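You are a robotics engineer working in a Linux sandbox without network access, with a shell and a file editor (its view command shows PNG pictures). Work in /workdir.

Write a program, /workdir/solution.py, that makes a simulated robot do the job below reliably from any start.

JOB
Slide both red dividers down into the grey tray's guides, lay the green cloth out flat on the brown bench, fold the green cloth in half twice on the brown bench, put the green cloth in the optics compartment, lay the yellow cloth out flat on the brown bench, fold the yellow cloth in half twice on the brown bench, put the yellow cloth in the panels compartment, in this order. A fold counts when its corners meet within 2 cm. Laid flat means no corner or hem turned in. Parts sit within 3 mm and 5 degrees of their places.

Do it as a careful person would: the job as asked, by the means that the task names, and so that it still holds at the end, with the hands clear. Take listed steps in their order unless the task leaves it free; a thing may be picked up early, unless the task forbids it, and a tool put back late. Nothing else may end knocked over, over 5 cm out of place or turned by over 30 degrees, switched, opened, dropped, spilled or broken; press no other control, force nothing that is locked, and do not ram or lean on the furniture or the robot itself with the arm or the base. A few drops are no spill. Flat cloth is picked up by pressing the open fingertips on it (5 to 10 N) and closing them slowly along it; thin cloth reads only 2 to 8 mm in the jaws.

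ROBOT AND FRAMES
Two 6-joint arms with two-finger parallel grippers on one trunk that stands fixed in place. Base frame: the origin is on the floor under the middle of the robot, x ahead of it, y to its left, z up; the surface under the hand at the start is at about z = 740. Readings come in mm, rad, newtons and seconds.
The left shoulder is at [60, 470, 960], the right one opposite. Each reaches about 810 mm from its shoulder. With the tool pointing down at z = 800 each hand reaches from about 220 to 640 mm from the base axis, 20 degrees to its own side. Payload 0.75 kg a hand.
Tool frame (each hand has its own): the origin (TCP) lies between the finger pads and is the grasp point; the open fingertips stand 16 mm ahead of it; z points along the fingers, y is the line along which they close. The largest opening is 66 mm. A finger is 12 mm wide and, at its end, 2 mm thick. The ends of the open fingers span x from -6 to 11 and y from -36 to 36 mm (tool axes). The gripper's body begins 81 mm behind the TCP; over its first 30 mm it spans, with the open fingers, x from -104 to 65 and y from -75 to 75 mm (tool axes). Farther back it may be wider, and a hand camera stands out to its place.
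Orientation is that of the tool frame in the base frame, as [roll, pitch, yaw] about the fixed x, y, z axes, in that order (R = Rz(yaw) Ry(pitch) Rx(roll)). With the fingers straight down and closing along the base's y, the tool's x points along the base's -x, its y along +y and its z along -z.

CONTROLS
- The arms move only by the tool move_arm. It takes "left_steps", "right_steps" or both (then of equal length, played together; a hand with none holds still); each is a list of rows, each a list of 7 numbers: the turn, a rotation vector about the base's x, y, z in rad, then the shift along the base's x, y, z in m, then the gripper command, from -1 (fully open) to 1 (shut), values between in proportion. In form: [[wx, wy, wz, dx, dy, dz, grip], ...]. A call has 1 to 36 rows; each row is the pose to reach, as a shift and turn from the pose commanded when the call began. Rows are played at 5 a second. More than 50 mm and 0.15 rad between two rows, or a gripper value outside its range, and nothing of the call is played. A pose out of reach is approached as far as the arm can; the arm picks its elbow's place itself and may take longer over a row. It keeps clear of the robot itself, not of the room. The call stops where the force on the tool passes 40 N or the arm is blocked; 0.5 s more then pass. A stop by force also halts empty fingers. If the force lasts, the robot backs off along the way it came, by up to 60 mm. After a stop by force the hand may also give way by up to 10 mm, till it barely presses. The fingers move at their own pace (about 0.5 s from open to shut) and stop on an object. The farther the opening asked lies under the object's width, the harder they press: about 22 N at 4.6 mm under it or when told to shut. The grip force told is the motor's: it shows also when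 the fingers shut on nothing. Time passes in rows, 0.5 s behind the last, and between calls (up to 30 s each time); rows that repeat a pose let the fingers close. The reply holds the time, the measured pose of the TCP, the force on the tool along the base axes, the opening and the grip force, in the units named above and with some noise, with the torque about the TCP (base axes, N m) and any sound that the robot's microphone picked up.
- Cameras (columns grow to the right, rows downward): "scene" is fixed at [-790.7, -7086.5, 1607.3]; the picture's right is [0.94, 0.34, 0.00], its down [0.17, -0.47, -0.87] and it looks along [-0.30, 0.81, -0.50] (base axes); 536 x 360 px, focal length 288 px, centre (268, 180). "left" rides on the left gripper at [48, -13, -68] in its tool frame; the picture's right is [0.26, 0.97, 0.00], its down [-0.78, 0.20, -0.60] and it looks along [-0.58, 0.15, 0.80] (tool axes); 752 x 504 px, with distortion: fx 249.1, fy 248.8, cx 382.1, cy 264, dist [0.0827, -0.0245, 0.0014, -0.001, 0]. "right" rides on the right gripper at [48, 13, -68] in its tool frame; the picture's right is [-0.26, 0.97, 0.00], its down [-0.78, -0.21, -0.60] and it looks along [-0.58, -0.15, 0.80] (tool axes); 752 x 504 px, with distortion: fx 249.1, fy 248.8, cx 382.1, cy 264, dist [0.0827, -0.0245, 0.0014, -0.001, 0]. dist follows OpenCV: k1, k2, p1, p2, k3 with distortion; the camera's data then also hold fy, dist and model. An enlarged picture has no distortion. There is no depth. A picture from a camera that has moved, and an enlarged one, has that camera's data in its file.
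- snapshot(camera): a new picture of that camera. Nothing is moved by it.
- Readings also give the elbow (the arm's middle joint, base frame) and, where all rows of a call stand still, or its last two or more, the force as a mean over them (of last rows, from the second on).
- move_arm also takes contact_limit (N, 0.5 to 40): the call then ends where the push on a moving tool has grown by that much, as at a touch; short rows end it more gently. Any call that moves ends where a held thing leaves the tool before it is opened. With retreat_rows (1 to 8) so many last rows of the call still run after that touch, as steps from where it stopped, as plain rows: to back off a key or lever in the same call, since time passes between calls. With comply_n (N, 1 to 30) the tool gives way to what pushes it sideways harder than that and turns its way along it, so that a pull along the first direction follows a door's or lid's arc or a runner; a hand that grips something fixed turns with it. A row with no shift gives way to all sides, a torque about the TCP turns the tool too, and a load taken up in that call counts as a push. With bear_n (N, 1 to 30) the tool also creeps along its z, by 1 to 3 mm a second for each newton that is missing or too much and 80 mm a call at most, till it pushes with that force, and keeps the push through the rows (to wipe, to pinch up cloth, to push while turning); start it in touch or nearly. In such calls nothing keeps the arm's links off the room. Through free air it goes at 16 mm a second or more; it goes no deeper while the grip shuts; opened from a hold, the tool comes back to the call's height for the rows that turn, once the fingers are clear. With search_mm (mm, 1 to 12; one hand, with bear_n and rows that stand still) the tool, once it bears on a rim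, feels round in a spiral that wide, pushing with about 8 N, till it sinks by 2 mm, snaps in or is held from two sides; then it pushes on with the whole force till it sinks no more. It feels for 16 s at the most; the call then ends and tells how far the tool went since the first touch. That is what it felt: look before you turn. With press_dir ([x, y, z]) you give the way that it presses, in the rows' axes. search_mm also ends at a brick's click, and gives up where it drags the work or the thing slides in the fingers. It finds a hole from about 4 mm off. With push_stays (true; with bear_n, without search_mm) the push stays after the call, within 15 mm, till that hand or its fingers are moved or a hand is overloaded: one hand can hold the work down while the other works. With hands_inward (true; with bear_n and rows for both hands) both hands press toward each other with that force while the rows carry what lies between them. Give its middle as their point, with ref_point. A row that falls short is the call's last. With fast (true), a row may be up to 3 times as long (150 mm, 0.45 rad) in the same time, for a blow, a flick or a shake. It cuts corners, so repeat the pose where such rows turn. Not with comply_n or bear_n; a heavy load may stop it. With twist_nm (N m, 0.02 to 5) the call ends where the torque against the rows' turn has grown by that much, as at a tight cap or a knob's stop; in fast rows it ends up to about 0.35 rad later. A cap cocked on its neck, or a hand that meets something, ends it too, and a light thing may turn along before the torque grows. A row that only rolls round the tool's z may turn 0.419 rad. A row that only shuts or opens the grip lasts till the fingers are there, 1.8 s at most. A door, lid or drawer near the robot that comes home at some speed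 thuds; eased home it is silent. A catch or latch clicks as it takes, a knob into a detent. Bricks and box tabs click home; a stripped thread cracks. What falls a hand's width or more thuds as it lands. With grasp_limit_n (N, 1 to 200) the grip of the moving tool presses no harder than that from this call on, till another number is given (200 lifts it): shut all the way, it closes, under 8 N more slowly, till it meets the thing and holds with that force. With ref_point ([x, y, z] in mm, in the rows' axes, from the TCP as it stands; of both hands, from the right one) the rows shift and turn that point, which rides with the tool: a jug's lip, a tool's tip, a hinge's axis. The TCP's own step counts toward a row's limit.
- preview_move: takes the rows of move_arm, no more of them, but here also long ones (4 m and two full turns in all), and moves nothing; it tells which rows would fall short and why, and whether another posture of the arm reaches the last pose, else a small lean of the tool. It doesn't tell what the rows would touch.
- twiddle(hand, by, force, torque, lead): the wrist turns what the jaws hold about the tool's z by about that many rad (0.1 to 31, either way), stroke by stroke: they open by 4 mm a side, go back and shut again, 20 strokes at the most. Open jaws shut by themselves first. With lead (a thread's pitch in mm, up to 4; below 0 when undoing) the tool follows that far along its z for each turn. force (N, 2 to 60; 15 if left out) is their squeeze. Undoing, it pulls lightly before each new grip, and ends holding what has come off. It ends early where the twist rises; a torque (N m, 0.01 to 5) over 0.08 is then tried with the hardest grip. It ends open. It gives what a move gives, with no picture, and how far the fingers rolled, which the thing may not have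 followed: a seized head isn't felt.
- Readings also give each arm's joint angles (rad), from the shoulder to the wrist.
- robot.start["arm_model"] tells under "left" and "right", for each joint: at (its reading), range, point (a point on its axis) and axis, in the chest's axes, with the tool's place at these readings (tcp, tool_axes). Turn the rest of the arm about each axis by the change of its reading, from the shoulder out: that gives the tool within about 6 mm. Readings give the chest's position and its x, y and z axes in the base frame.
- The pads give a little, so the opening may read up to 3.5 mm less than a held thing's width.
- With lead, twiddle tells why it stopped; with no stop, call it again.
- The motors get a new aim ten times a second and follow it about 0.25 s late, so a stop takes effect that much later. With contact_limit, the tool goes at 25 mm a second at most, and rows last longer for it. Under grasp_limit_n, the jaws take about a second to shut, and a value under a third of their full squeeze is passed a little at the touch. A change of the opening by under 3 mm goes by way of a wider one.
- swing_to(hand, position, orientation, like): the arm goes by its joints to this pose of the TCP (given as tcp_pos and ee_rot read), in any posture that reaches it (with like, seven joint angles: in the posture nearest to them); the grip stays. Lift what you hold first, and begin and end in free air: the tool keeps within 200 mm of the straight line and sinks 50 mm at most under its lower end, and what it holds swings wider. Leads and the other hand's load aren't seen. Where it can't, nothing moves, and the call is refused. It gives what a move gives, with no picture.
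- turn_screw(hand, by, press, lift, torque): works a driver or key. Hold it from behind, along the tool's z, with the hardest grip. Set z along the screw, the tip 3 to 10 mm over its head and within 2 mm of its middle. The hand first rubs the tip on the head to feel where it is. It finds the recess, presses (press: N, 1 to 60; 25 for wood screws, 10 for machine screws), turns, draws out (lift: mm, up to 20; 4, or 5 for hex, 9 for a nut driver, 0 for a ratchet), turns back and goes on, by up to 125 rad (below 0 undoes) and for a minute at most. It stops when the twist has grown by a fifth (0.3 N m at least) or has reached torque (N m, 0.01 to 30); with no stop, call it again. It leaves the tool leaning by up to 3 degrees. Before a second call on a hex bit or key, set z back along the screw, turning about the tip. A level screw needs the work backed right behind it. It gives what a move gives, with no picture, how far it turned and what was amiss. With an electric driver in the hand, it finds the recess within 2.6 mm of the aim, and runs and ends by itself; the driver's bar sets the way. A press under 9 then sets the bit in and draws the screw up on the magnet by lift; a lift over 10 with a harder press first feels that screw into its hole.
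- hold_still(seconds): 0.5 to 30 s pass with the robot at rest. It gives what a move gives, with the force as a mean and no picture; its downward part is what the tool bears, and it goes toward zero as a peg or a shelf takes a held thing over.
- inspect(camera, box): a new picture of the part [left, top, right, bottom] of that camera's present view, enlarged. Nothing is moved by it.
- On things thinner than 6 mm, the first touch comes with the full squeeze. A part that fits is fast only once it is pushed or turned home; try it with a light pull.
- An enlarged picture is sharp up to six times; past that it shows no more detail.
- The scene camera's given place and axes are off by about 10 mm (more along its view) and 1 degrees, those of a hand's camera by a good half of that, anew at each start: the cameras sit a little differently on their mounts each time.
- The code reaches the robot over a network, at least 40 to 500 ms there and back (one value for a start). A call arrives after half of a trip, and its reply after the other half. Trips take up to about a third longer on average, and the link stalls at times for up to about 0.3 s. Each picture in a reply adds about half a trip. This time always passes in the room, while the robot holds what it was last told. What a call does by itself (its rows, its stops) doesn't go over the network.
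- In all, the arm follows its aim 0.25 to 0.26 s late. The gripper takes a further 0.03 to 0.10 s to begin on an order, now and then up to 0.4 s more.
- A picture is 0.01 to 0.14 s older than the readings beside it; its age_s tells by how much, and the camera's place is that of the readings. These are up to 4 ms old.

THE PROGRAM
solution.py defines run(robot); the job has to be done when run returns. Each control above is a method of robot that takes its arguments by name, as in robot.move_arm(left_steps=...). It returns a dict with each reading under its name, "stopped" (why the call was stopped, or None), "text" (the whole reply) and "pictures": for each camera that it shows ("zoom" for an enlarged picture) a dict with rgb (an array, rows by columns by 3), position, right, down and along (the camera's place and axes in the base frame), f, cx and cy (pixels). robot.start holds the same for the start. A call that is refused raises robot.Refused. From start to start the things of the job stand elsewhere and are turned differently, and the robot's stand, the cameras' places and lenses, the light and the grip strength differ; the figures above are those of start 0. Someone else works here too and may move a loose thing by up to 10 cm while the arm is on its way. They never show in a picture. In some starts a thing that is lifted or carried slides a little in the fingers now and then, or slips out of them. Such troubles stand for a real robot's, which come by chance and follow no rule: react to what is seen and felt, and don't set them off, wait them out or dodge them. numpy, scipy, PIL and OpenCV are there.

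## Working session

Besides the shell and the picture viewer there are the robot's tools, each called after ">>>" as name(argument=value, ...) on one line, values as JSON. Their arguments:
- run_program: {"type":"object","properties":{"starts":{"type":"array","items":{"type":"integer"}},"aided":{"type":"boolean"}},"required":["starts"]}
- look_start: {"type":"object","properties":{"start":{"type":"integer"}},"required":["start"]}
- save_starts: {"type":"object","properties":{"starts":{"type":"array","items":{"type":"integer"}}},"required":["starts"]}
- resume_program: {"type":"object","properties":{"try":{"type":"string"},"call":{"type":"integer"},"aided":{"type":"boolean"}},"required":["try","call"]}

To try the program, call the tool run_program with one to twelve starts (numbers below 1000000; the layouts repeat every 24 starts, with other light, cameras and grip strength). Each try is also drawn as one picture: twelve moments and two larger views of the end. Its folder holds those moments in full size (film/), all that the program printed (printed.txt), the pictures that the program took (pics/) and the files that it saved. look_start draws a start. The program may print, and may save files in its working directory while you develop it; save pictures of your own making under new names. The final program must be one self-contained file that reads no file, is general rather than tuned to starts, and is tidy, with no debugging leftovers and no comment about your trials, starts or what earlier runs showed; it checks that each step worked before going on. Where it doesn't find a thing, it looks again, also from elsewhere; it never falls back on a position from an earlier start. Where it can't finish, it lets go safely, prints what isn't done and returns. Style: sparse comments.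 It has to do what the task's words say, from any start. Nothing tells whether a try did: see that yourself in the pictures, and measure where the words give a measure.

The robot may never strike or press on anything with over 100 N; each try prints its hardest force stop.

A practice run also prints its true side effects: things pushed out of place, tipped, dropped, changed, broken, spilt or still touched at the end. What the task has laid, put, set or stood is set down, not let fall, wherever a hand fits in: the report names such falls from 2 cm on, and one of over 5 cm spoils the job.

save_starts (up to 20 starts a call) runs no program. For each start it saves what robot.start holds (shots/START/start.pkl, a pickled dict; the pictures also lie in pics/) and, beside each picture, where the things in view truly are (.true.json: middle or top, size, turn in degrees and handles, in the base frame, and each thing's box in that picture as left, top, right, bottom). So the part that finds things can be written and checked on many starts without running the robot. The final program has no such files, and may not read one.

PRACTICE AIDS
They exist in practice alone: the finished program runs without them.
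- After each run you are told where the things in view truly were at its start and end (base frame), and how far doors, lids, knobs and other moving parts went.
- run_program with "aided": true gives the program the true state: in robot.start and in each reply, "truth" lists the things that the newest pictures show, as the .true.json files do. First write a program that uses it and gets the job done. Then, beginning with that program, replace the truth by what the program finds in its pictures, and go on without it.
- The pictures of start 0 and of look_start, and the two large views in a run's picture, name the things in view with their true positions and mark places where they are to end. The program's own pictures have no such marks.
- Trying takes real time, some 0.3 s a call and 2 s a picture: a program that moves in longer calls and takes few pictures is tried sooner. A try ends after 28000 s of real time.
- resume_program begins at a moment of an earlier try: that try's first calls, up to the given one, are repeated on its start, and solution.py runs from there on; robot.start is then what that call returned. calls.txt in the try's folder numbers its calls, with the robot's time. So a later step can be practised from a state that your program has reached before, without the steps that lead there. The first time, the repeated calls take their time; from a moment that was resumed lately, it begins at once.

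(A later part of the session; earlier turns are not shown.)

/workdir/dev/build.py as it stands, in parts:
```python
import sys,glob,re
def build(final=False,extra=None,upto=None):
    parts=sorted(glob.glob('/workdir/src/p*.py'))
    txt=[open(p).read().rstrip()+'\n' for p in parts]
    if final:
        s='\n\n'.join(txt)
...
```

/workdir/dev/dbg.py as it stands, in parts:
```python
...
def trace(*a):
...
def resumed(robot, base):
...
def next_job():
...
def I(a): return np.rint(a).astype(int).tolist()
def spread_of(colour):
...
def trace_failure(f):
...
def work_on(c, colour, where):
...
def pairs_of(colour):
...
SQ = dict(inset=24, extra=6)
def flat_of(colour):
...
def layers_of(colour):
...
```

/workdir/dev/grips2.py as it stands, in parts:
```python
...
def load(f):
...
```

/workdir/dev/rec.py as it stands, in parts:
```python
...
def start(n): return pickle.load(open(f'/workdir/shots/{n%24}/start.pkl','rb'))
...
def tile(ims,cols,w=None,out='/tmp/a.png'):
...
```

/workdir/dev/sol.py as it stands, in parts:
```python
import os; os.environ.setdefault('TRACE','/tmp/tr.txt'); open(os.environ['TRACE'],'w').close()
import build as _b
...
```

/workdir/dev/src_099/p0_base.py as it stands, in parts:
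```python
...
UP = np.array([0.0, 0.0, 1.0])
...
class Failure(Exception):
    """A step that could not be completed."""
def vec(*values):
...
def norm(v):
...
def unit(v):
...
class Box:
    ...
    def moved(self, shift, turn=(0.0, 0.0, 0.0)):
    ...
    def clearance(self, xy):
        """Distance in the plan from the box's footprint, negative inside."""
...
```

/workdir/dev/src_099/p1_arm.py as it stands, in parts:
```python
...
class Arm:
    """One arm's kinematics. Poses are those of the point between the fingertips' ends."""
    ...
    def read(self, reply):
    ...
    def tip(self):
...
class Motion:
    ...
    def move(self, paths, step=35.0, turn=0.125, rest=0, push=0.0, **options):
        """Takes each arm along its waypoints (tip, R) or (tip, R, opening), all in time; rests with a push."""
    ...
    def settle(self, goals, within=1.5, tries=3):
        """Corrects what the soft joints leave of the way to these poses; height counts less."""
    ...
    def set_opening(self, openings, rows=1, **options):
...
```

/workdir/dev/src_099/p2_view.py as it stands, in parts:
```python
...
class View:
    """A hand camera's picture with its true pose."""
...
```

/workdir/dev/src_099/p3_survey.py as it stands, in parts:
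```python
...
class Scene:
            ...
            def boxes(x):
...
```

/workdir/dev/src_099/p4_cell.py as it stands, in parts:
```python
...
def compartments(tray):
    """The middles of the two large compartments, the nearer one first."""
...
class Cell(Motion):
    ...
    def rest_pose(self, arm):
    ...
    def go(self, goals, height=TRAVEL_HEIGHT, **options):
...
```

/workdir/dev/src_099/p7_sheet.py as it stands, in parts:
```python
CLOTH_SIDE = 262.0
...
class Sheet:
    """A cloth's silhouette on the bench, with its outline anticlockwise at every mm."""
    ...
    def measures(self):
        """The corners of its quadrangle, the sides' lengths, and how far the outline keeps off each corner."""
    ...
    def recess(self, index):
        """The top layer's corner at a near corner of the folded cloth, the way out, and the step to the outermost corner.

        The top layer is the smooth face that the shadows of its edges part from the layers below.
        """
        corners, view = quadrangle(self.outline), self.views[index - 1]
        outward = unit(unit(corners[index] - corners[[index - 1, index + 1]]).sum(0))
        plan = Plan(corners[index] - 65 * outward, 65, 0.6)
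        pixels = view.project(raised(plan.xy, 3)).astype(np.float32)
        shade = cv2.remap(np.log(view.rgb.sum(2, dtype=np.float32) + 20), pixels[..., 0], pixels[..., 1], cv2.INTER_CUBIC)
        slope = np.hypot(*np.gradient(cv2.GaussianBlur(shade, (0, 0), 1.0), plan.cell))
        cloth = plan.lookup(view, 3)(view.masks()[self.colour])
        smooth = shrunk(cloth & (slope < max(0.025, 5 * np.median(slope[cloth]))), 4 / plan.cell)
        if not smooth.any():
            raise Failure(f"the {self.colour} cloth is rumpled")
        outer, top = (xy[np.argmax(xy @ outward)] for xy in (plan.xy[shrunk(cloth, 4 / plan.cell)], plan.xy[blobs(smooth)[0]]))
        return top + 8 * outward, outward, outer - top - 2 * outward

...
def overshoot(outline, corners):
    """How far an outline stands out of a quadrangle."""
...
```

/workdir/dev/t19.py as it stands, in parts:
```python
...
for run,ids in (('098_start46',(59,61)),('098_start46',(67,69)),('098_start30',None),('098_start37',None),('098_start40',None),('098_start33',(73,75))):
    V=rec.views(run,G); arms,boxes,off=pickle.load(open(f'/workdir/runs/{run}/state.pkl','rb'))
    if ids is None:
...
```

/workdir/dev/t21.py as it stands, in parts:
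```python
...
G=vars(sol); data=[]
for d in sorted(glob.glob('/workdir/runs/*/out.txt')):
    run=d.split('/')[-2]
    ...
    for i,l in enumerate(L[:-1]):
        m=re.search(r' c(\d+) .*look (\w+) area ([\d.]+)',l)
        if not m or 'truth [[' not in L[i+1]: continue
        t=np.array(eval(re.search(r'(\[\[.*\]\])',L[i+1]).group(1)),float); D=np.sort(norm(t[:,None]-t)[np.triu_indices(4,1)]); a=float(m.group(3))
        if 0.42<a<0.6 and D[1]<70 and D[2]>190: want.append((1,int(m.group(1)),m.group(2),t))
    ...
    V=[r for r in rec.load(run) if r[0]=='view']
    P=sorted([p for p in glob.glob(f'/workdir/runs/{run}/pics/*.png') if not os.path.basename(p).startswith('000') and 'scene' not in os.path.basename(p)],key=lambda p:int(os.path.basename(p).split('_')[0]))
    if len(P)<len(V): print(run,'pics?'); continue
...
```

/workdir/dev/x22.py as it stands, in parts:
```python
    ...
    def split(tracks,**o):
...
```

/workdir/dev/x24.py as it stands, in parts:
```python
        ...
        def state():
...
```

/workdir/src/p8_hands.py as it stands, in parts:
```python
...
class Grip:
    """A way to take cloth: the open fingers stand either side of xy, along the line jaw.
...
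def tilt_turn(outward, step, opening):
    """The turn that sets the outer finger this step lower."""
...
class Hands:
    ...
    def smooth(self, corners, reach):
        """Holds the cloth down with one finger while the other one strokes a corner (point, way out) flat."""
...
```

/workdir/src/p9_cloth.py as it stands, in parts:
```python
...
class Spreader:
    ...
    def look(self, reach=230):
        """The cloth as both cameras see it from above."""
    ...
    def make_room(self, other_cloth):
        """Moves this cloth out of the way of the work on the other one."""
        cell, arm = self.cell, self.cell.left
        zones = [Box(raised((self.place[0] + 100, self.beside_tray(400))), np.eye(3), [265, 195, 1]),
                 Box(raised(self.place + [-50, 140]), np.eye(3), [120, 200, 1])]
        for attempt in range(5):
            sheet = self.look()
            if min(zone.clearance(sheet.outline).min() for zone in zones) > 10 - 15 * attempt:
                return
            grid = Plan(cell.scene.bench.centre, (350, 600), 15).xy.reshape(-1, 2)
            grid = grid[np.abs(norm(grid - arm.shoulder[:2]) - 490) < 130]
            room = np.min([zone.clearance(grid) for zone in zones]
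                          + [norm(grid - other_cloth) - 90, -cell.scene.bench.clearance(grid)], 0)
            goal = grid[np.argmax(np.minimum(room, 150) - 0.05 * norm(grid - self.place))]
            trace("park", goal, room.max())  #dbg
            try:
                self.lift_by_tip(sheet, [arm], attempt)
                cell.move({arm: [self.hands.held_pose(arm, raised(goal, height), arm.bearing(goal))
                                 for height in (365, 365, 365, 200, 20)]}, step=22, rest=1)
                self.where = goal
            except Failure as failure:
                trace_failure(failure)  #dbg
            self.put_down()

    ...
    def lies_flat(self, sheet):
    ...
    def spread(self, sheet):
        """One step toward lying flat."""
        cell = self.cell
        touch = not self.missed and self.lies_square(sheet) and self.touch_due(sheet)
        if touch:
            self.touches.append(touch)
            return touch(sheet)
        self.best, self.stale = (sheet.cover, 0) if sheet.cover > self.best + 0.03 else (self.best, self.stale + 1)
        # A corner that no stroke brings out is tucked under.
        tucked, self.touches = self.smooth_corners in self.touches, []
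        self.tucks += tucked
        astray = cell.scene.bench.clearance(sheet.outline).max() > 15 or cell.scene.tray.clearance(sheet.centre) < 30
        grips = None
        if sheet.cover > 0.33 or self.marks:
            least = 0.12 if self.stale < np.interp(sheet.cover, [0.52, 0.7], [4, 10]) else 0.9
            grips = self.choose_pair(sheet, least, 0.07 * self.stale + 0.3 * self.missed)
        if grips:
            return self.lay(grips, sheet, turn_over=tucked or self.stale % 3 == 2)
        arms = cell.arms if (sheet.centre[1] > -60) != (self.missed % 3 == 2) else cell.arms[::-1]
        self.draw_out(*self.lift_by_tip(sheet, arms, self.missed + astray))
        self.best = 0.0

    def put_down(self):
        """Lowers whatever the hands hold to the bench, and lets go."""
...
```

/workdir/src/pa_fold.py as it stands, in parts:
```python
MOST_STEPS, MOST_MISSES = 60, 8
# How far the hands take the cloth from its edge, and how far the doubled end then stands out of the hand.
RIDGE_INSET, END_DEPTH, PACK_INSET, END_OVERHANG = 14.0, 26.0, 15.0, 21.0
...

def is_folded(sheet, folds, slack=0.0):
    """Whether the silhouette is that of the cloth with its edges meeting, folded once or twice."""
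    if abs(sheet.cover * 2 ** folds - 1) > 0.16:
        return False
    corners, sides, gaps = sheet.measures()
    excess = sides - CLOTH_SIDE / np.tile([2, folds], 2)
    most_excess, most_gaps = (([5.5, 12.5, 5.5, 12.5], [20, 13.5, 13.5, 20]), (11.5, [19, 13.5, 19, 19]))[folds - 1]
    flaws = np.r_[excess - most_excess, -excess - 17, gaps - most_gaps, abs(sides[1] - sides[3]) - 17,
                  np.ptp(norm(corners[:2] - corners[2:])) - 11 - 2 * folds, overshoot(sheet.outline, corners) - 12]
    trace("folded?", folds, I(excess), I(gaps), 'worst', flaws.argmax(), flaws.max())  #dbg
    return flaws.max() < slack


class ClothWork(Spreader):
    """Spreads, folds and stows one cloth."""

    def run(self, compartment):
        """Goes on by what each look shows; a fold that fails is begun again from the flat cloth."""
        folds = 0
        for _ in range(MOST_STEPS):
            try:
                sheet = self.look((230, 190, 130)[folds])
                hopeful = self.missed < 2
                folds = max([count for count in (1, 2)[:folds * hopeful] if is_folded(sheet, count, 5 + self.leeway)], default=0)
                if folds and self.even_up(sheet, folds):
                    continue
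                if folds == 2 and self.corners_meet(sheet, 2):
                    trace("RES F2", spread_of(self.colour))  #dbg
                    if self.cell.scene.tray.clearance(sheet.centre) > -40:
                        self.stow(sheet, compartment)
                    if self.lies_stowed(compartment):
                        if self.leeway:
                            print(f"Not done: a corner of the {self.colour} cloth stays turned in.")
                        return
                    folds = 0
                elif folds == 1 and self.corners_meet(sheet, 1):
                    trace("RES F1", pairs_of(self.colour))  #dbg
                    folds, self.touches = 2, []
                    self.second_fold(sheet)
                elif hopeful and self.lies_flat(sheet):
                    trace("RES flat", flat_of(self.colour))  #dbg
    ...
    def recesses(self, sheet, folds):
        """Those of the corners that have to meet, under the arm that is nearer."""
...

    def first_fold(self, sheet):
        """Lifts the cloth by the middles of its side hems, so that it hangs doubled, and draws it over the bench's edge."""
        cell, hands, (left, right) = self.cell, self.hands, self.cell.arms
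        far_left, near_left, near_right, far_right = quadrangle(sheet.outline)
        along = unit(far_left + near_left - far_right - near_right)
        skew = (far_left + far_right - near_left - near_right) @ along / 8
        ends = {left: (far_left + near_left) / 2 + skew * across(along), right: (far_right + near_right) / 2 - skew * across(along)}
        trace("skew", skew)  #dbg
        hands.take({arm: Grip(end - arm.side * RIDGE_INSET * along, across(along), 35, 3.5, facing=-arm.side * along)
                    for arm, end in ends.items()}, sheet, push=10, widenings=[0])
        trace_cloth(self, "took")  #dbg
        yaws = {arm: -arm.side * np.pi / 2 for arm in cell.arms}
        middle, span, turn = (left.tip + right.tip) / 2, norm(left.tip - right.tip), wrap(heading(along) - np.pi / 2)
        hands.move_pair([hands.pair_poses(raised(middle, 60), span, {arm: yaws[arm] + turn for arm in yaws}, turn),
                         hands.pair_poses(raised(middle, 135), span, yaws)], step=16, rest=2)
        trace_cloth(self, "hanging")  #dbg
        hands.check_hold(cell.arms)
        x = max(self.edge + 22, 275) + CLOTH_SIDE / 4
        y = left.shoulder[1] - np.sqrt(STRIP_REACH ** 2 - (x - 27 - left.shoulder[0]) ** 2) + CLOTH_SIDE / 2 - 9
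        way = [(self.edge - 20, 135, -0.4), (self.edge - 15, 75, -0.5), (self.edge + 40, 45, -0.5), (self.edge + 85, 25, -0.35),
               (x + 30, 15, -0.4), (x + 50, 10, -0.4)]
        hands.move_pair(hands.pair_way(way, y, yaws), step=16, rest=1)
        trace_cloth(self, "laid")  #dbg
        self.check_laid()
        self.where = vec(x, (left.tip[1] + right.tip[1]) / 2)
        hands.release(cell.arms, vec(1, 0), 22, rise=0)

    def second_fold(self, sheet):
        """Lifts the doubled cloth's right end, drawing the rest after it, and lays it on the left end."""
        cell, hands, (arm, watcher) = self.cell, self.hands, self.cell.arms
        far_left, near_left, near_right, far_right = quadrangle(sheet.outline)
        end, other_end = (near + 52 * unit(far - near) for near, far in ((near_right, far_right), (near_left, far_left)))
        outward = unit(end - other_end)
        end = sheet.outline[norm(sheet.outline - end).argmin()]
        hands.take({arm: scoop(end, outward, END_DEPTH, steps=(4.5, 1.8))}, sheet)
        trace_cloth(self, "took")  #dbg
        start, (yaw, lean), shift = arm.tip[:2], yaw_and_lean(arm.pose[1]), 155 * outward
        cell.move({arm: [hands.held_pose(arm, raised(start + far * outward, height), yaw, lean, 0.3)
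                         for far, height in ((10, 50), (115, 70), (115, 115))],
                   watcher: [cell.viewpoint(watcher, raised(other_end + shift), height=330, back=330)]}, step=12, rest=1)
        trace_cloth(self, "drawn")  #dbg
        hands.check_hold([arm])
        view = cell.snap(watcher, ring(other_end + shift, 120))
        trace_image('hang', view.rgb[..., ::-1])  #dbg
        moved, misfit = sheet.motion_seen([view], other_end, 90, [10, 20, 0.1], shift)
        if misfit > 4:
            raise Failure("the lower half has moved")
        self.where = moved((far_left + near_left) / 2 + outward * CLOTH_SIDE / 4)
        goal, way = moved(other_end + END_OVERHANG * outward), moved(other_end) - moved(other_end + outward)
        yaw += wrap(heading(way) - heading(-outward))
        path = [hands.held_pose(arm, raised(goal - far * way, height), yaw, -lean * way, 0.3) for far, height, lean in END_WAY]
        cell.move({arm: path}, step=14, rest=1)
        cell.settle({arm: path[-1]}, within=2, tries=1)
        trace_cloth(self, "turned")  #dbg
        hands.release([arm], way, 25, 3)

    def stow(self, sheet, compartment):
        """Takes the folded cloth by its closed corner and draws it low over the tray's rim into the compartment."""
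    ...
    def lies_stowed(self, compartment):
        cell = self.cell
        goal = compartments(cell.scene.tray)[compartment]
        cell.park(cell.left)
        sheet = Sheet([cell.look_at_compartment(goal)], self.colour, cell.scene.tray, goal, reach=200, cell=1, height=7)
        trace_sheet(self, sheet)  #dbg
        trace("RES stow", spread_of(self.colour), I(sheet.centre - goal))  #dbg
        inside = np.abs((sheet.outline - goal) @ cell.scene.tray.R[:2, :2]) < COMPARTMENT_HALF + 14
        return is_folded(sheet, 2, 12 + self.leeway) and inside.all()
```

```bash
cd /workdir; cat > dev/x41.py <<'E'
def nudge(h, recesses):
    cell = h.cell; grips = {}
    for arm, (corner, outward, step) in recesses.items():
        way, far = unit(step), min(norm(step), 26); side = outward - (outward @ way) * way
        outer = corner + step - (9 - 7 * norm(side)) * way - 22 * side
        grips[arm] = Grip(outer - (far + 24) / 2 * way, way, far + 24, 3.5, (1.0, 1.0))
    plan = h.plan(grips)
    if not plan: return trace('no plan')
    poses = {arm: (tip, tilt_turn(np.sign(R[:2, 1] @ grips[arm].jaw) * R[:, 1], 1.5, grips[arm].opening) @ R) for arm, (tip, R) in plan[1].items()}
    cell.go({arm: cell.rest_pose(arm) for arm in cell.arms} | {arm: (tip + 35 * UP, R, grips[arm].opening) for arm, (tip, R) in poses.items()}, height=90)
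    above = {arm: (tip + 16 * UP, R) for arm, (tip, R) in poses.items()}
    cell.move({arm: [pose] for arm, pose in above.items()}, step=14, rest=1); cell.settle(above, within=1.3, tries=2)
    cell.move({arm: [(tip + (3 + 5 * norm(R[:2, 2])) * UP, R)] for arm, (tip, R) in poses.items()}, step=5, rest=2, push=SQ.get('push', 6))
    trace('at', [(I(a.tip - poses[a][0]), a.width) for a in poses])
    cell.set_opening({arm: 24 for arm in poses}, rows=6); cell.set_opening({arm: 24 for arm in poses}, rows=1)
    trace('to', [(I(a.tip - poses[a][0]), a.width) for a in poses])
    cell.move({arm: [(arm.tip + 40 * UP, R)] for arm, (_, R) in poses.items()}, step=12)
def run(robot):
    global P, END_OVERHANG
    job = next_job(); P = dict(where=(415, 0), colour='green', do='q12s', comp=0); P.update(eval('dict(' + job + ')')); SQ.update(P.get('sq', {}))
    trace(job, _tm.strftime('%T')); END_OVERHANG = P.get('over', END_OVERHANG)
    c = resumed(robot, P['base']); w = work_on(c, P['colour'], P['where']); out = []; folds = 0
    sheet = w.look(230)
    try:
        for d in P['do']:
            if d == '1': w.first_fold(sheet); folds = 1
            if d == '2': w.second_fold(sheet); folds = 2
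            if d == 'n':
                todo = {a: r for a, r in w.recesses(sheet, folds).items() if norm(r[2]) > 7}
                if not todo: continue
                nudge(w.hands, todo)
            if d == 'm': w.hands.smooth({a: (r[0] + r[2], r[1]) for a, r in w.recesses(sheet, folds).items()}, 60)
            sheet = w.look((230, 190, 130)[folds])
            trace('RES', d, [I(r[2]) for r in w.recesses(sheet, folds).values()], pairs_of(w.colour) if folds == 1 else layers_of(w.colour))
    except Failure as f: trace_failure(f); out += [f]
E
echo "base='098_start40',do='1nn2nn',over=32" > dev/queue.txt; python dev/build.py dev/x41.py
```

```text
built 2536 lines
```

>>> resume_program(try="098_start40", call=230, aided=true)

```text
start 40: the program ran to its end; ended at 519 s after 54 calls; force stops 0; side effects: optics cloth is still touched; picture: runs/105_start40/film.png
truly, at the start (base frame, mm): divider middle [413.0, -40.0, 762.0], turned 82.0 degrees; divider middle [647.0, 96.0, 762.0], turned 143.0 degrees; green cloth middle [377.0, 423.0, 758.0], its own corners [[397.0, 409.0, 741.0], [362.0, 348.0, 743.0], [385.0, 439.0, 793.0], [414.0, 539.0, 742.0]], 27% lying open; brown bench top [635.0, 50.0, 740.0], turned -90.0 degrees; optics compartment top [415.0, -260.0, 744.0], turned -90.0 degrees; yellow cloth middle [596.0, 260.0, 755.0], its own corners [[640.0, 383.0, 741.0], [594.0, 282.0, 741.0], [565.0, 177.0, 741.0], [554.0, 314.0, 758.0]], 32% lying open; panels compartment top [639.0, -260.0, 744.0], turned -90.0 degrees; cloth tray middle [527.0, -260.0, 757.0], turned -90.0 degrees
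truly, at the end (base frame, mm): divider middle [549.0, -261.0, 766.0], turned 90.0 degrees; divider middle [507.0, -259.0, 766.0], turned 90.0 degrees; green cloth middle [368.0, -11.0, 767.0], its own corners [[335.0, -99.0, 852.0], [274.0, -102.0, 735.0], [360.0, 142.0, 741.0], [319.0, 74.0, 741.0]], 43% lying open; brown bench top [635.0, 50.0, 740.0], turned -90.0 degrees; optics compartment top [415.0, -260.0, 744.0], turned -90.0 degrees; yellow cloth middle [593.0, 402.0, 754.0], its own corners [[673.0, 405.0, 756.0], [534.0, 464.0, 743.0], [612.0, 389.0, 740.0], [625.0, 389.0, 741.0]], 22% lying open; panels compartment top [639.0, -260.0, 744.0], turned -90.0 degrees; cloth tray middle [527.0, -260.0, 757.0], turned -90.0 degrees
```

```bash
cd /workdir; r=$(ls -d runs/* | tail -1); grep -E 'RES|FAIL|CRASH|Error|truth| at | to |no plan' $r/out.txt | cut -c1-170; python dev/mont.py 7 215 $r/d_*sheet*
```

```text
[425s c3 r2]    truth [[322, -113, 4], [557, -134, 1], [565, 130, 7], [309, 120, 1]] 0.96 15.0
[456s c22 r51]    truth [[340, 9, 6], [310, 4, 1], [335, 269, 1], [318, 244, 1]] 0.49 17.0
[456s c22 r51] RES 1 [[9, 16], [-9, -23]] L[-17, -25, 0] R[30, 5, 5]
[464s c26 r56] at [([0, 0, 2], 42.4), ([0, 1, 4], 48.0)]
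[469s c28 r69] to [([1, -1, 2], 24.0), ([0, 1, 4], 24.0)]
[474s c32 r75]    truth [[338, 10, 5], [311, 13, 1], [331, 263, 1], [317, 240, 1]] 0.47 17.0
[474s c32 r75] RES n [[7, 14], [-5, -12]] L[-14, -23, 0] R[27, -3, 4]
[482s c36 r83] at [([0, 1, 2], 39.6), ([-1, 0, 3], 36.4)]
[492s c38 r105] to [([0, 0, 2], 22.0), ([0, 1, 3], 21.6)]
[496s c42 r111]    truth [[339, 10, 3], [310, 13, 1], [327, 257, 1], [312, 232, 1]] 0.47 16.0
[496s c42 r111] RES n [[9, 15], [-18, 11]] L[-15, -25, 0] R[29, -3, 2]
[519s c54 r149] FAIL the lower half has moved < second_fold
```

```bash
cd /workdir; for r in runs/0[89]*; do grep -E 'RES F2|RES stow' $r/out.txt | cut -d']' -f2- | sed "s|^|${r#runs/} |" | cut -c1-140; grep -B1 'RES stow' $r/out.txt | grep truth | cut -d']' -f2-; done; tail -8 dev/results.txt | cut -c1-250; python dev/mont.py 5 300 $(for r in runs/09*; do for n in $(grep 'RES stow' $r/out.txt | sed 's/.* c\([0-9]*\) r.*/\1/'); do ls $r/d_$(printf %04d $n)_sheet.jpg; done; done)
```

```text
083_start12  RES stow max 99 pairs [ 6. 29.] open 0.25 top 46.0 [21, -7]
083_start12  RES stow False max 99 pairs [ 6. 29.] open 0.25 top 46.0 04:52:48
    truth [[373, -253, 21], [386, -232, 6], [299, -280, 11], [304, -283, 9]] 0.25 46.0
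084_start12  RES stow max 21 pairs [6. 9.] open 0.26 top 39.0 [19, 0]
084_start12  RES stow False max 21 pairs [6. 9.] open 0.26 top 39.0 04:55:18
    truth [[345, -246, 9], [341, -235, 6], [332, -234, 5], [327, -237, 5]] 0.26 39.0
085_start12  RES stow max 127 pairs [10. 43.] open 0.25 top 36.0 [-4, -9]
085_start12  RES stow True max 127 pairs [10. 43.] open 0.25 top 36.0 04:58:44
    truth [[345, -368, 5], [341, -359, 7], [308, -389, 5], [348, -268, 4]] 0.25 36.0
087_start1  RES stow max 12 pairs [3. 6.] open 0.24 top 37.0 [3, -6]
    truth [[304, -362, 14], [305, -360, 8], [303, -358, 6], [299, -369, 5]] 0.24 37.0
088_start3  RES stow max 10 pairs [4. 5.] open 0.26 top 38.0 [21, 9]
    truth [[555, -235, 11], [559, -233, 8], [552, -230, 8], [549, -232, 8]] 0.26 38.0
089_start1  RES F2 raw max 157 pairs [10. 15.] open 0.35 top 25.0
089_start1  RES F2 raw max 12 pairs [4. 4.] open 0.26 top 20.0
089_start1  RES F2 max 10 pairs [3. 4.] open 0.26 top 19.0
089_start1  RES stow max 20 pairs [ 7. 10.] open 0.22 top 36.0 [10, 6]
    truth [[548, -344, 12], [543, -360, 9], [534, -342, 7], [543, -347, 8]] 0.22 36.0
090_start11  RES F2 raw max 17 pairs [6. 7.] open 0.27 top 20.0
090_start11  RES F2 max 16 pairs [5. 7.] open 0.27 top 19.0
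090_start11  RES stow max 13 pairs [5. 9.] open 0.24 top 36.0 [-1, -9]
090_start11  RES F2 raw max 23 pairs [ 3. 16.] open 0.26 top 20.0
090_start11  RES F2 max 22 pairs [ 4. 15.] open 0.26 top 20.0
090_start11  RES stow max 23 pairs [2. 8.] open 0.26 top 27.0 [13, -2]
    truth [[302, -464, 12], [304, -459, 12], [297, -456, 6], [294, -464, 5]] 0.24 36.0
    truth [[563, -440, 22], [551, -431, 5], [553, -432, 6], [561, -430, 7]] 0.26 27.0
090_start4  RES F2 raw max 88 pairs [4. 8.] open 0.25 top 33.0
090_start4  RES F2 max 88 pairs [3. 7.] open 0.24 top 33.0
090_start4  RES stow max 22 pairs [ 2. 13.] open 0.26 top 34.0 [13, 5]
090_start4  RES F2 raw max 89 pairs [3. 4.] open 0.26 top 25.0
090_start4  RES F2 max 92 pairs [3. 7.] open 0.26 top 23.0
090_start4  RES stow max 93 pairs [4. 5.] open 0.26 top 25.0 [-12, -5]
    truth [[339, -228, 5], [325, -245, 8], [322, -232, 5], [324, -232, 6]] 0.26 34.0
    truth [[524, -241, 8], [519, -244, 5], [524, -245, 6], [584, -311, 6]] 0.26 25.0
090_start7  RES F2 raw max 26 pairs [ 5. 11.] open 0.26 top 34.0
090_start7  RES F2 max 24 pairs [4. 9.] open 0.27 top 32.0
090_start7  RES stow max 26 pairs [5. 6.] open 0.26 top 36.0 [16, -1]
    truth [[326, -336, 11], [324, -338, 7], [319, -335, 6], [312, -358, 11]] 0.26 36.0
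092_start3  RES F2 raw max 135 pairs [47. 51.] open 0.3 top 31.0
092_start3  RES F2 False max 136 pairs [46. 48.] open 0.31 top 37.0 07:13:51
094_start3  RES F2 raw max 152 pairs [45. 72.] open 0.32 top 40.0
094_start3  RES F2 False max 152 pairs [47. 74.] open 0.33 top 36.0 07:19:05
096_start12  RES F2 raw max 9 pairs [2. 4.] open 0.26 top 34.0
096_start12  RES F2 False max 9 pairs [2. 4.] open 0.26 top 34.0 07:33:47
097_start12  RES F2 raw max 10 pairs [3. 5.] open 0.27 top 34.0
097_start12  RES F2 True max 10 pairs [3. 5.] open 0.27 top 34.0 07:36:00
098_start30  RES F2 max 25 pairs [11. 12.] open 0.26 top 18.0
098_start30  RES stow max 15 pairs [7. 8.] open 0.24 top 34.0 [14, 7]
    truth [[328, -123, 5], [328, -133, 15], [322, -129, 5], [325, -137, 10]] 0.24 34.0
098_start37  RES F2 max 39 pairs [ 5. 12.] open 0.26 top 41.0
098_start37  RES stow max 35 pairs [4. 7.] open 0.23 top 58.0 [13, 8]
    truth [[326, -217, 7], [338, -249, 12], [327, -221, 15], [328, -220, 8]] 0.23 58.0
094_start3 base='064_start3',do='2',where=(342,50),sq=dict(dh=30,dc=18,span=84) | F2 False max 152 pairs [47. 74.] open 0.33 top 36.0
095_start12 base='064_start12',do='12' | F1 True L[-1, -3, 0] R[-1, 7, 1] the lower half has moved
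096_start12 base='064_start12',do='2',where=(342,100) | F2 False max 9 pairs [2. 4.] open 0.26 top 34.0
097_start12 base='064_start12',do='2',where=(342,100),sq={'in':54} | F2 True max 10 pairs [3. 5.] open 0.27 top 34.0
101_start40 base='098_start40',do='ctc' | the left hand doesn't hold the cloth
102_start40 base='098_start40',do='uvpgs' | u [0, 10, 20, 5] v [0, 10, 13, 6] the cloth is out of reach p [0, 10, 13, 6] the cloth is out of reach g [0, 10, 13, 7] the cloth is out of reach s [0, 11, 13, 6]
103_start40 base='098_start40',do='gspgs' | g [2, 10, 15, 6] s [5, 13, 25, 5] p [5, 10, 26, 5] g [6, 11, 22, 7] s [3, 10, 27, 8]
104_start40 base='098_start40',do='r',sq=dict(tucks=7) | the green cloth doesn't stay folded
```

View /tmp/a.png

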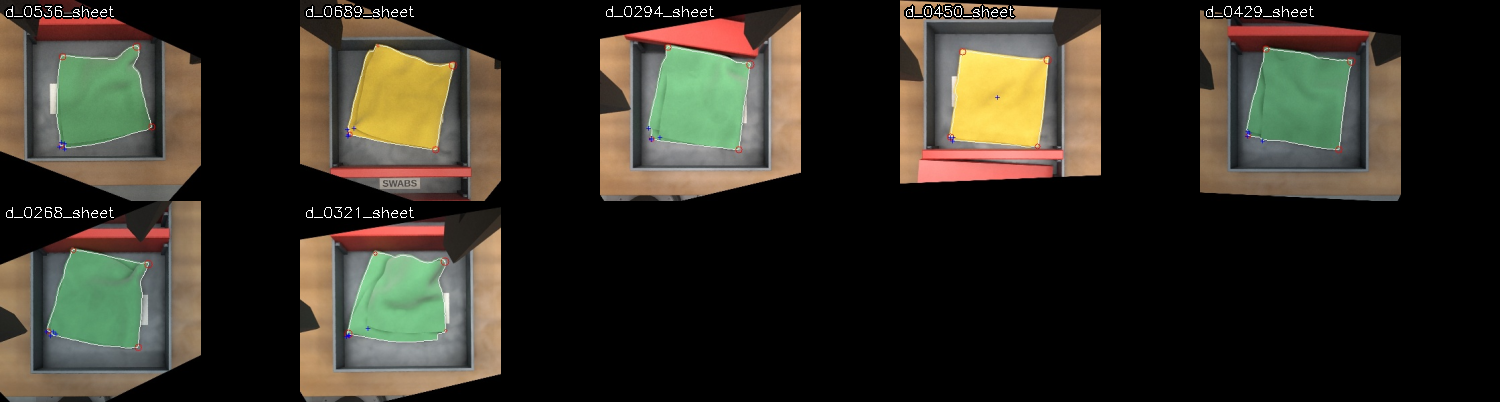

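```bash
cd /workdir; python - <<'E'
p='src/pa_fold.py'; s=open(p).read()
a=s.index("def is_folded"); b=s.index("    def first_fold")
s=s[:a]+'''def is_folded(sheet, folds, slack=0.0):
    """Whether the silhouette is that of the cloth folded once or twice, and the top layer reaches its open corners."""
    if abs(sheet.cover * 2 ** folds - 1) > 0.16:
        return False
    corners, sides, gaps = sheet.measures()
    excess = sides - CLOTH_SIDE / np.tile([2, folds], 2)
    most_excess, most_gaps = (([5.5, 12.5, 5.5, 12.5], [20, 13.5, 13.5, 20]), (11.5, [19, 13.5, 19, 19]))[folds - 1]
    flaws = np.r_[excess - most_excess, -excess - 17, gaps - most_gaps, abs(sides[1] - sides[3]) - 17,
                  np.ptp(norm(corners[:2] - corners[2:])) - 11 - 2 * folds, overshoot(sheet.outline, corners) - 12]
    trace("RES folded?", folds, I(excess), I(gaps), 'worst', flaws.argmax(), flaws.max(), 'recess', [I(sheet.recess(i)) for i in range(1, 4 - folds)], pairs_of(sheet.colour) if folds == 1 else layers_of(sheet.colour))  #dbg
    return flaws.max() < slack and max(map(sheet.recess, range(1, 4 - folds))) < 7 + 4.5 * folds + slack / 2


class ClothWork(Spreader):
    """Spreads, folds and stows one cloth."""

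    def run(self, compartment):
        """Goes on by what each look shows; a fold that fails is begun again from the flat cloth."""
        folds = 0
        for _ in range(MOST_STEPS):
            trace_step()  #dbg
            try:
                sheet = self.look((230, 190, 130)[folds])
                hopeful = self.missed < 2
                if hopeful and folds == 2 and is_folded(sheet, 2, self.leeway):
                    trace("RES F2", spread_of(self.colour))  #dbg
                    if self.cell.scene.tray.clearance(sheet.centre) > -40:
                        self.stow(sheet, compartment)
                    if self.lies_stowed(compartment):
                        if self.leeway:
                            print(f"Not done: a corner of the {self.colour} cloth stays turned in.")
                        return
                    folds = 0
                elif hopeful and folds and is_folded(sheet, 1, self.leeway):
                    trace("RES F1")  #dbg
                    folds = 2
                    self.second_fold(sheet)
                elif hopeful and self.lies_flat(sheet):
                    trace("RES flat", flat_of(self.colour))  #dbg
                    folds, self.best, self.touches = 1, 0.0, []
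                    self.tucks *= sheet.measures()[2].max() > 11
                    self.first_fold(sheet)
                else:
                    if folds: trace("RES undone", folds, spread_of(self.colour))  #dbg
                    folds = 0
                    self.spread(sheet)
                self.missed = 0
            except Failure as failure:
                trace_failure(failure)  #dbg
                self.missed += 1
                self.put_down()
                if self.missed >= MOST_MISSES:
                    raise
        raise Failure(f"the {self.colour} cloth doesn't stay folded")

'''+s[b:]
s=s.replace('''        self.where = vec(x, (left.tip[1] + right.tip[1]) / 2)
''','''        self.where, self.marks = vec(x, (left.tip[1] + right.tip[1]) / 2), [(arm.tip[:2], 0.0) for arm in cell.arms]
''')
s=s.replace('''        self.where = moved((far_left + near_left) / 2 + outward * CLOTH_SIDE / 4)
''','''        self.where = moved((far_left + near_left) / 2 + outward * CLOTH_SIDE / 4)
        self.marks = [(moved(far_left + outward * CLOTH_SIDE / 2), 0.0)]
''')
s=s.replace('''        self.where = goal
        hands.release''','''        self.where, self.marks = goal, [(end, 0.0)]
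        hands.release''')
s=s.replace("MOST_STEPS, MOST_MISSES = 60, 8","MOST_STEPS, MOST_MISSES = 120, 8")
open(p,'w').write(s)

p='src/p7_sheet.py'; s=open(p).read()
s=s.replace('''"""The top layer's corner at a near corner of the folded cloth, the way out, and the step to the outermost corner.''','''"""How far the top layer falls short of a near corner of the folded cloth.''')
s=s.replace("return top + 8 * outward, outward, outer - top - 2 * outward","return norm(outer - top - 2 * outward)")
s=s.replace('''            raise Failure(f"the {self.colour} cloth is rumpled")
''','''            return plan.cell * len(smooth)
''')
open(p,'w').write(s)

p='src/p9_cloth.py'; s=open(p).read()
s=s.replace("if sheet.cover > 0.33 or self.marks:","if sheet.cover > 0.33 or self.marks and norm(sheet.outline - sheet.centre).max() > 115:")
open(p,'w').write(s)
E
cat >> dev/dbg.py <<'E'

DEADLINE = None
def trace_step():
    if DEADLINE and _tm.time() > DEADLINE: trace('RES out of time'); raise Failure('out of time')
E
cat > dev/t29.py <<'E'
import sol, rec, glob, re, pickle, numpy as np, os, cv2, sys
from sol import *
for d in sorted(glob.glob('/workdir/runs/*/out.txt')):
    run=d.split('/')[-2]
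    if int(run[:3])<83: continue
    L=open(d).read().splitlines(); want=[(int(re.search(r' c(\d+) ',l).group(1)),re.search(r'look (\w+)',L[i-2]).group(1),np.array(eval(re.search(r'(\[\[.*\]\])',L[i-1]).group(1)),float),l) for i,l in enumerate(L) if 'RES stow max' in l and 'truth [[' in L[i-1]]
    if not want: continue
    V=[r for r in rec.load(run) if r[0]=='view']
    P=sorted([p for p in glob.glob(f'/workdir/runs/{run}/pics/*.png') if not os.path.basename(p).startswith('000') and 'scene' not in os.path.basename(p)],key=lambda p:int(os.path.basename(p).split('_')[0]))[-len(V):]
    S=rec.start(int(run.split('start')[1])); boxes=pickle.load(open(f'/workdir/runs/{run}/state.pkl','rb'))[1]; tray=Box(*boxes[1])
    for n,colour,t,l in want:
        r,p=next((r,p) for r,p in zip(V,P) if r[1]==n)
        v=View.__new__(View); a=Arm(r[3],S); a.mount=r[4]['mount']; v.known_masks=None; v.arm=a
        for k,x in r[4].items(): setattr(v,k,x)
        v.rgb=cv2.imread(p)[...,::-1].copy(); goal=min(compartments(tray),key=lambda c:norm(c-t[:,:2].mean(0)-[50,-50]))
        sh=Sheet([v],colour,tray,goal,reach=200,cell=1,height=7); ok=is_folded(sh,2,12)
        print(run,l[l.index('max'):][:7],ok,round(sh.cover*4,2),open('/tmp/tr.txt').read().splitlines()[-1][20:110])
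E
cd dev; python t29.py
```

```text
083_start12 max 99  False 1.05 d? 2 [44, 40, 11, 5] [1, 83, 1, 8] worst 9 69.7 recess [93] no truth
084_start12 max 21  True 1.04 d? 2 [-3, 6, 1, 3] [3, 6, 4, 2] worst 13 -5.71 recess [5] no truth
085_start12 max 127 True 0.99 d? 2 [5, 1, -7, -6] [1, 3, 3, 1] worst 0 -6.3 recess [14] no truth
087_start1 max 12  False 0.97 d? 2 [10, 16, -15, -20] [2, 11, 6, 7] worst 12 18.88 recess [4] no truth
088_start3 max 10  True 1.05 d? 2 [13, 3, -7, 3] [12, 4, 1, 1] worst 0 1.9 recess [7] no truth
089_start1 max 20  False 0.9 d? 2 [8, -27, -2, 1] [18, 4, 2, 4] worst 13 12.26 recess [14] no truth
090_start11 max 13  False 0.95 d? 2 [10, 13, -21, -16] [4, 12, 4, 3] worst 12 12.27 recess [7] no truth
090_start11 max 23  True 1.03 d? 2 [12, 4, -9, -2] [10, 5, 1, 1] worst 0 0.2 recess [14] no truth
090_start4 max 22  True 1.07 d? 2 [12, 8, 0, -3] [3, 8, 1, 1] worst 0 0.57 recess [14] no truth
090_start4 max 93  True 1.01 d? 2 [2, 0, -3, 0] [2, 4, 3, 1] worst 14 -7.79 recess [0] no truth
090_start7 max 26  True 1.06 d? 2 [3, 10, 2, -3] [1, 5, 2, 2] worst 1 -1.35 recess [7] no truth
098_start30 max 15  False 0.97 d? 2 [3, 9, -1, -21] [3, 8, 5, 1] worst 12 12.55 recess [7] no truth
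098_start37 max 35  False 0.92 d? 2 [1, 21, -8, -29] [3, 7, 15, 4] worst 12 32.92 recess [3] no truth
```

```bash
cd /workdir; python - <<'E'
p='src/pa_fold.py'; s=open(p).read()
s=s.replace('''        return is_folded(sheet, 2, 12 + self.leeway) and inside.all()''','''        trace("RES stowed?", inside.all(), sheet.cover * 4, I(sheet.measures()[2]), I(sheet.recess(1)), layers_of(self.colour))  #dbg
        return inside.all() and abs(4 * sheet.cover - 1) < 0.2 and max(sheet.measures()[2][1], sheet.recess(1) - 6) < 18 + self.leeway''')
s=s.replace('''        trace("RES stow", spread_of(self.colour), I(sheet.centre - goal))  #dbg
''','''        trace("RES stow", spread_of(self.colour), I(sheet.centre - goal))  #dbg
''')
s=s.replace("def is_folded(sheet, folds, slack=0.0):","def is_folded(sheet, folds, slack):")
open(p,'w').write(s)
E
cp -r src dev/src_106; echo "DEADLINE = $(( $(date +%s) + 78*60 ))" > dev/x42.py; python dev/build.py dev/x42.py; python - <<'E'
import ast,builtins
src=open('/workdir/solution.py').read(); t=ast.parse(src)
names={n.id for n in ast.walk(t) if isinstance(n,ast.Name) and isinstance(n.ctx,ast.Load)}
defd={n.id for n in ast.walk(t) if isinstance(n,ast.Name) and not isinstance(n.ctx,ast.Load)}|{n.name for n in ast.walk(t) if isinstance(n,(ast.FunctionDef,ast.ClassDef))}|{n.arg for n in ast.walk(t) if isinstance(n,ast.arg)}|{(a.asname or a.name).split('.')[0] for n in ast.walk(t) if isinstance(n,(ast.Import,ast.ImportFrom)) for a in n.names}|{n.name for n in ast.walk(t) if isinstance(n,ast.ExceptHandler)}
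print(names-defd-set(dir(builtins)))
E
sed -n '/def second_fold/,/def stow/p' src/pa_fold.py | head -40
```

```text
built 2487 lines
set()
    def second_fold(self, sheet):
        """Lifts the doubled cloth's right end, drawing the rest after it, and lays it on the left end."""
        cell, hands, (arm, watcher) = self.cell, self.hands, self.cell.arms
        far_left, near_left, near_right, far_right = quadrangle(sheet.outline)
        end, other_end = (near + 52 * unit(far - near) for near, far in ((near_right, far_right), (near_left, far_left)))
        outward = unit(end - other_end)
        end = sheet.outline[norm(sheet.outline - end).argmin()]
        hands.take({arm: scoop(end, outward, END_DEPTH, steps=(4.5, 1.8))}, sheet)
        trace_cloth(self, "took")  #dbg
        start, (yaw, lean), shift = arm.tip[:2], yaw_and_lean(arm.pose[1]), 155 * outward
        cell.move({arm: [hands.held_pose(arm, raised(start + far * outward, height), yaw, lean, 0.3)
                         for far, height in ((10, 50), (115, 70), (115, 115))],
                   watcher: [cell.viewpoint(watcher, raised(other_end + shift), height=330, back=330)]}, step=12, rest=1)
        trace_cloth(self, "drawn")  #dbg
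        hands.check_hold([arm])
        view = cell.snap(watcher, ring(other_end + shift, 120))
        trace_image('hang', view.rgb[..., ::-1])  #dbg
        moved, misfit = sheet.motion_seen([view], other_end, 90, [10, 20, 0.1], shift)
        if misfit > 4:
            raise Failure("the lower half has moved")
        self.where = moved((far_left + near_left) / 2 + outward * CLOTH_SIDE / 4)
        self.marks = [(moved(far_left + outward * CLOTH_SIDE / 2), 0.0)]
        goal, way = moved(other_end + END_OVERHANG * outward), moved(other_end) - moved(other_end + outward)
        yaw += wrap(heading(way) - heading(-outward))
        path = [hands.held_pose(arm, raised(goal - far * way, height), yaw, -lean * way, 0.3) for far, height, lean in END_WAY]
        cell.move({arm: path}, step=14, rest=1)
        cell.settle({arm: path[-1]}, within=2, tries=1)
        trace_cloth(self, "turned")  #dbg
        hands.release([arm], way, 25, 3)

    def stow(self, sheet, compartment):
```

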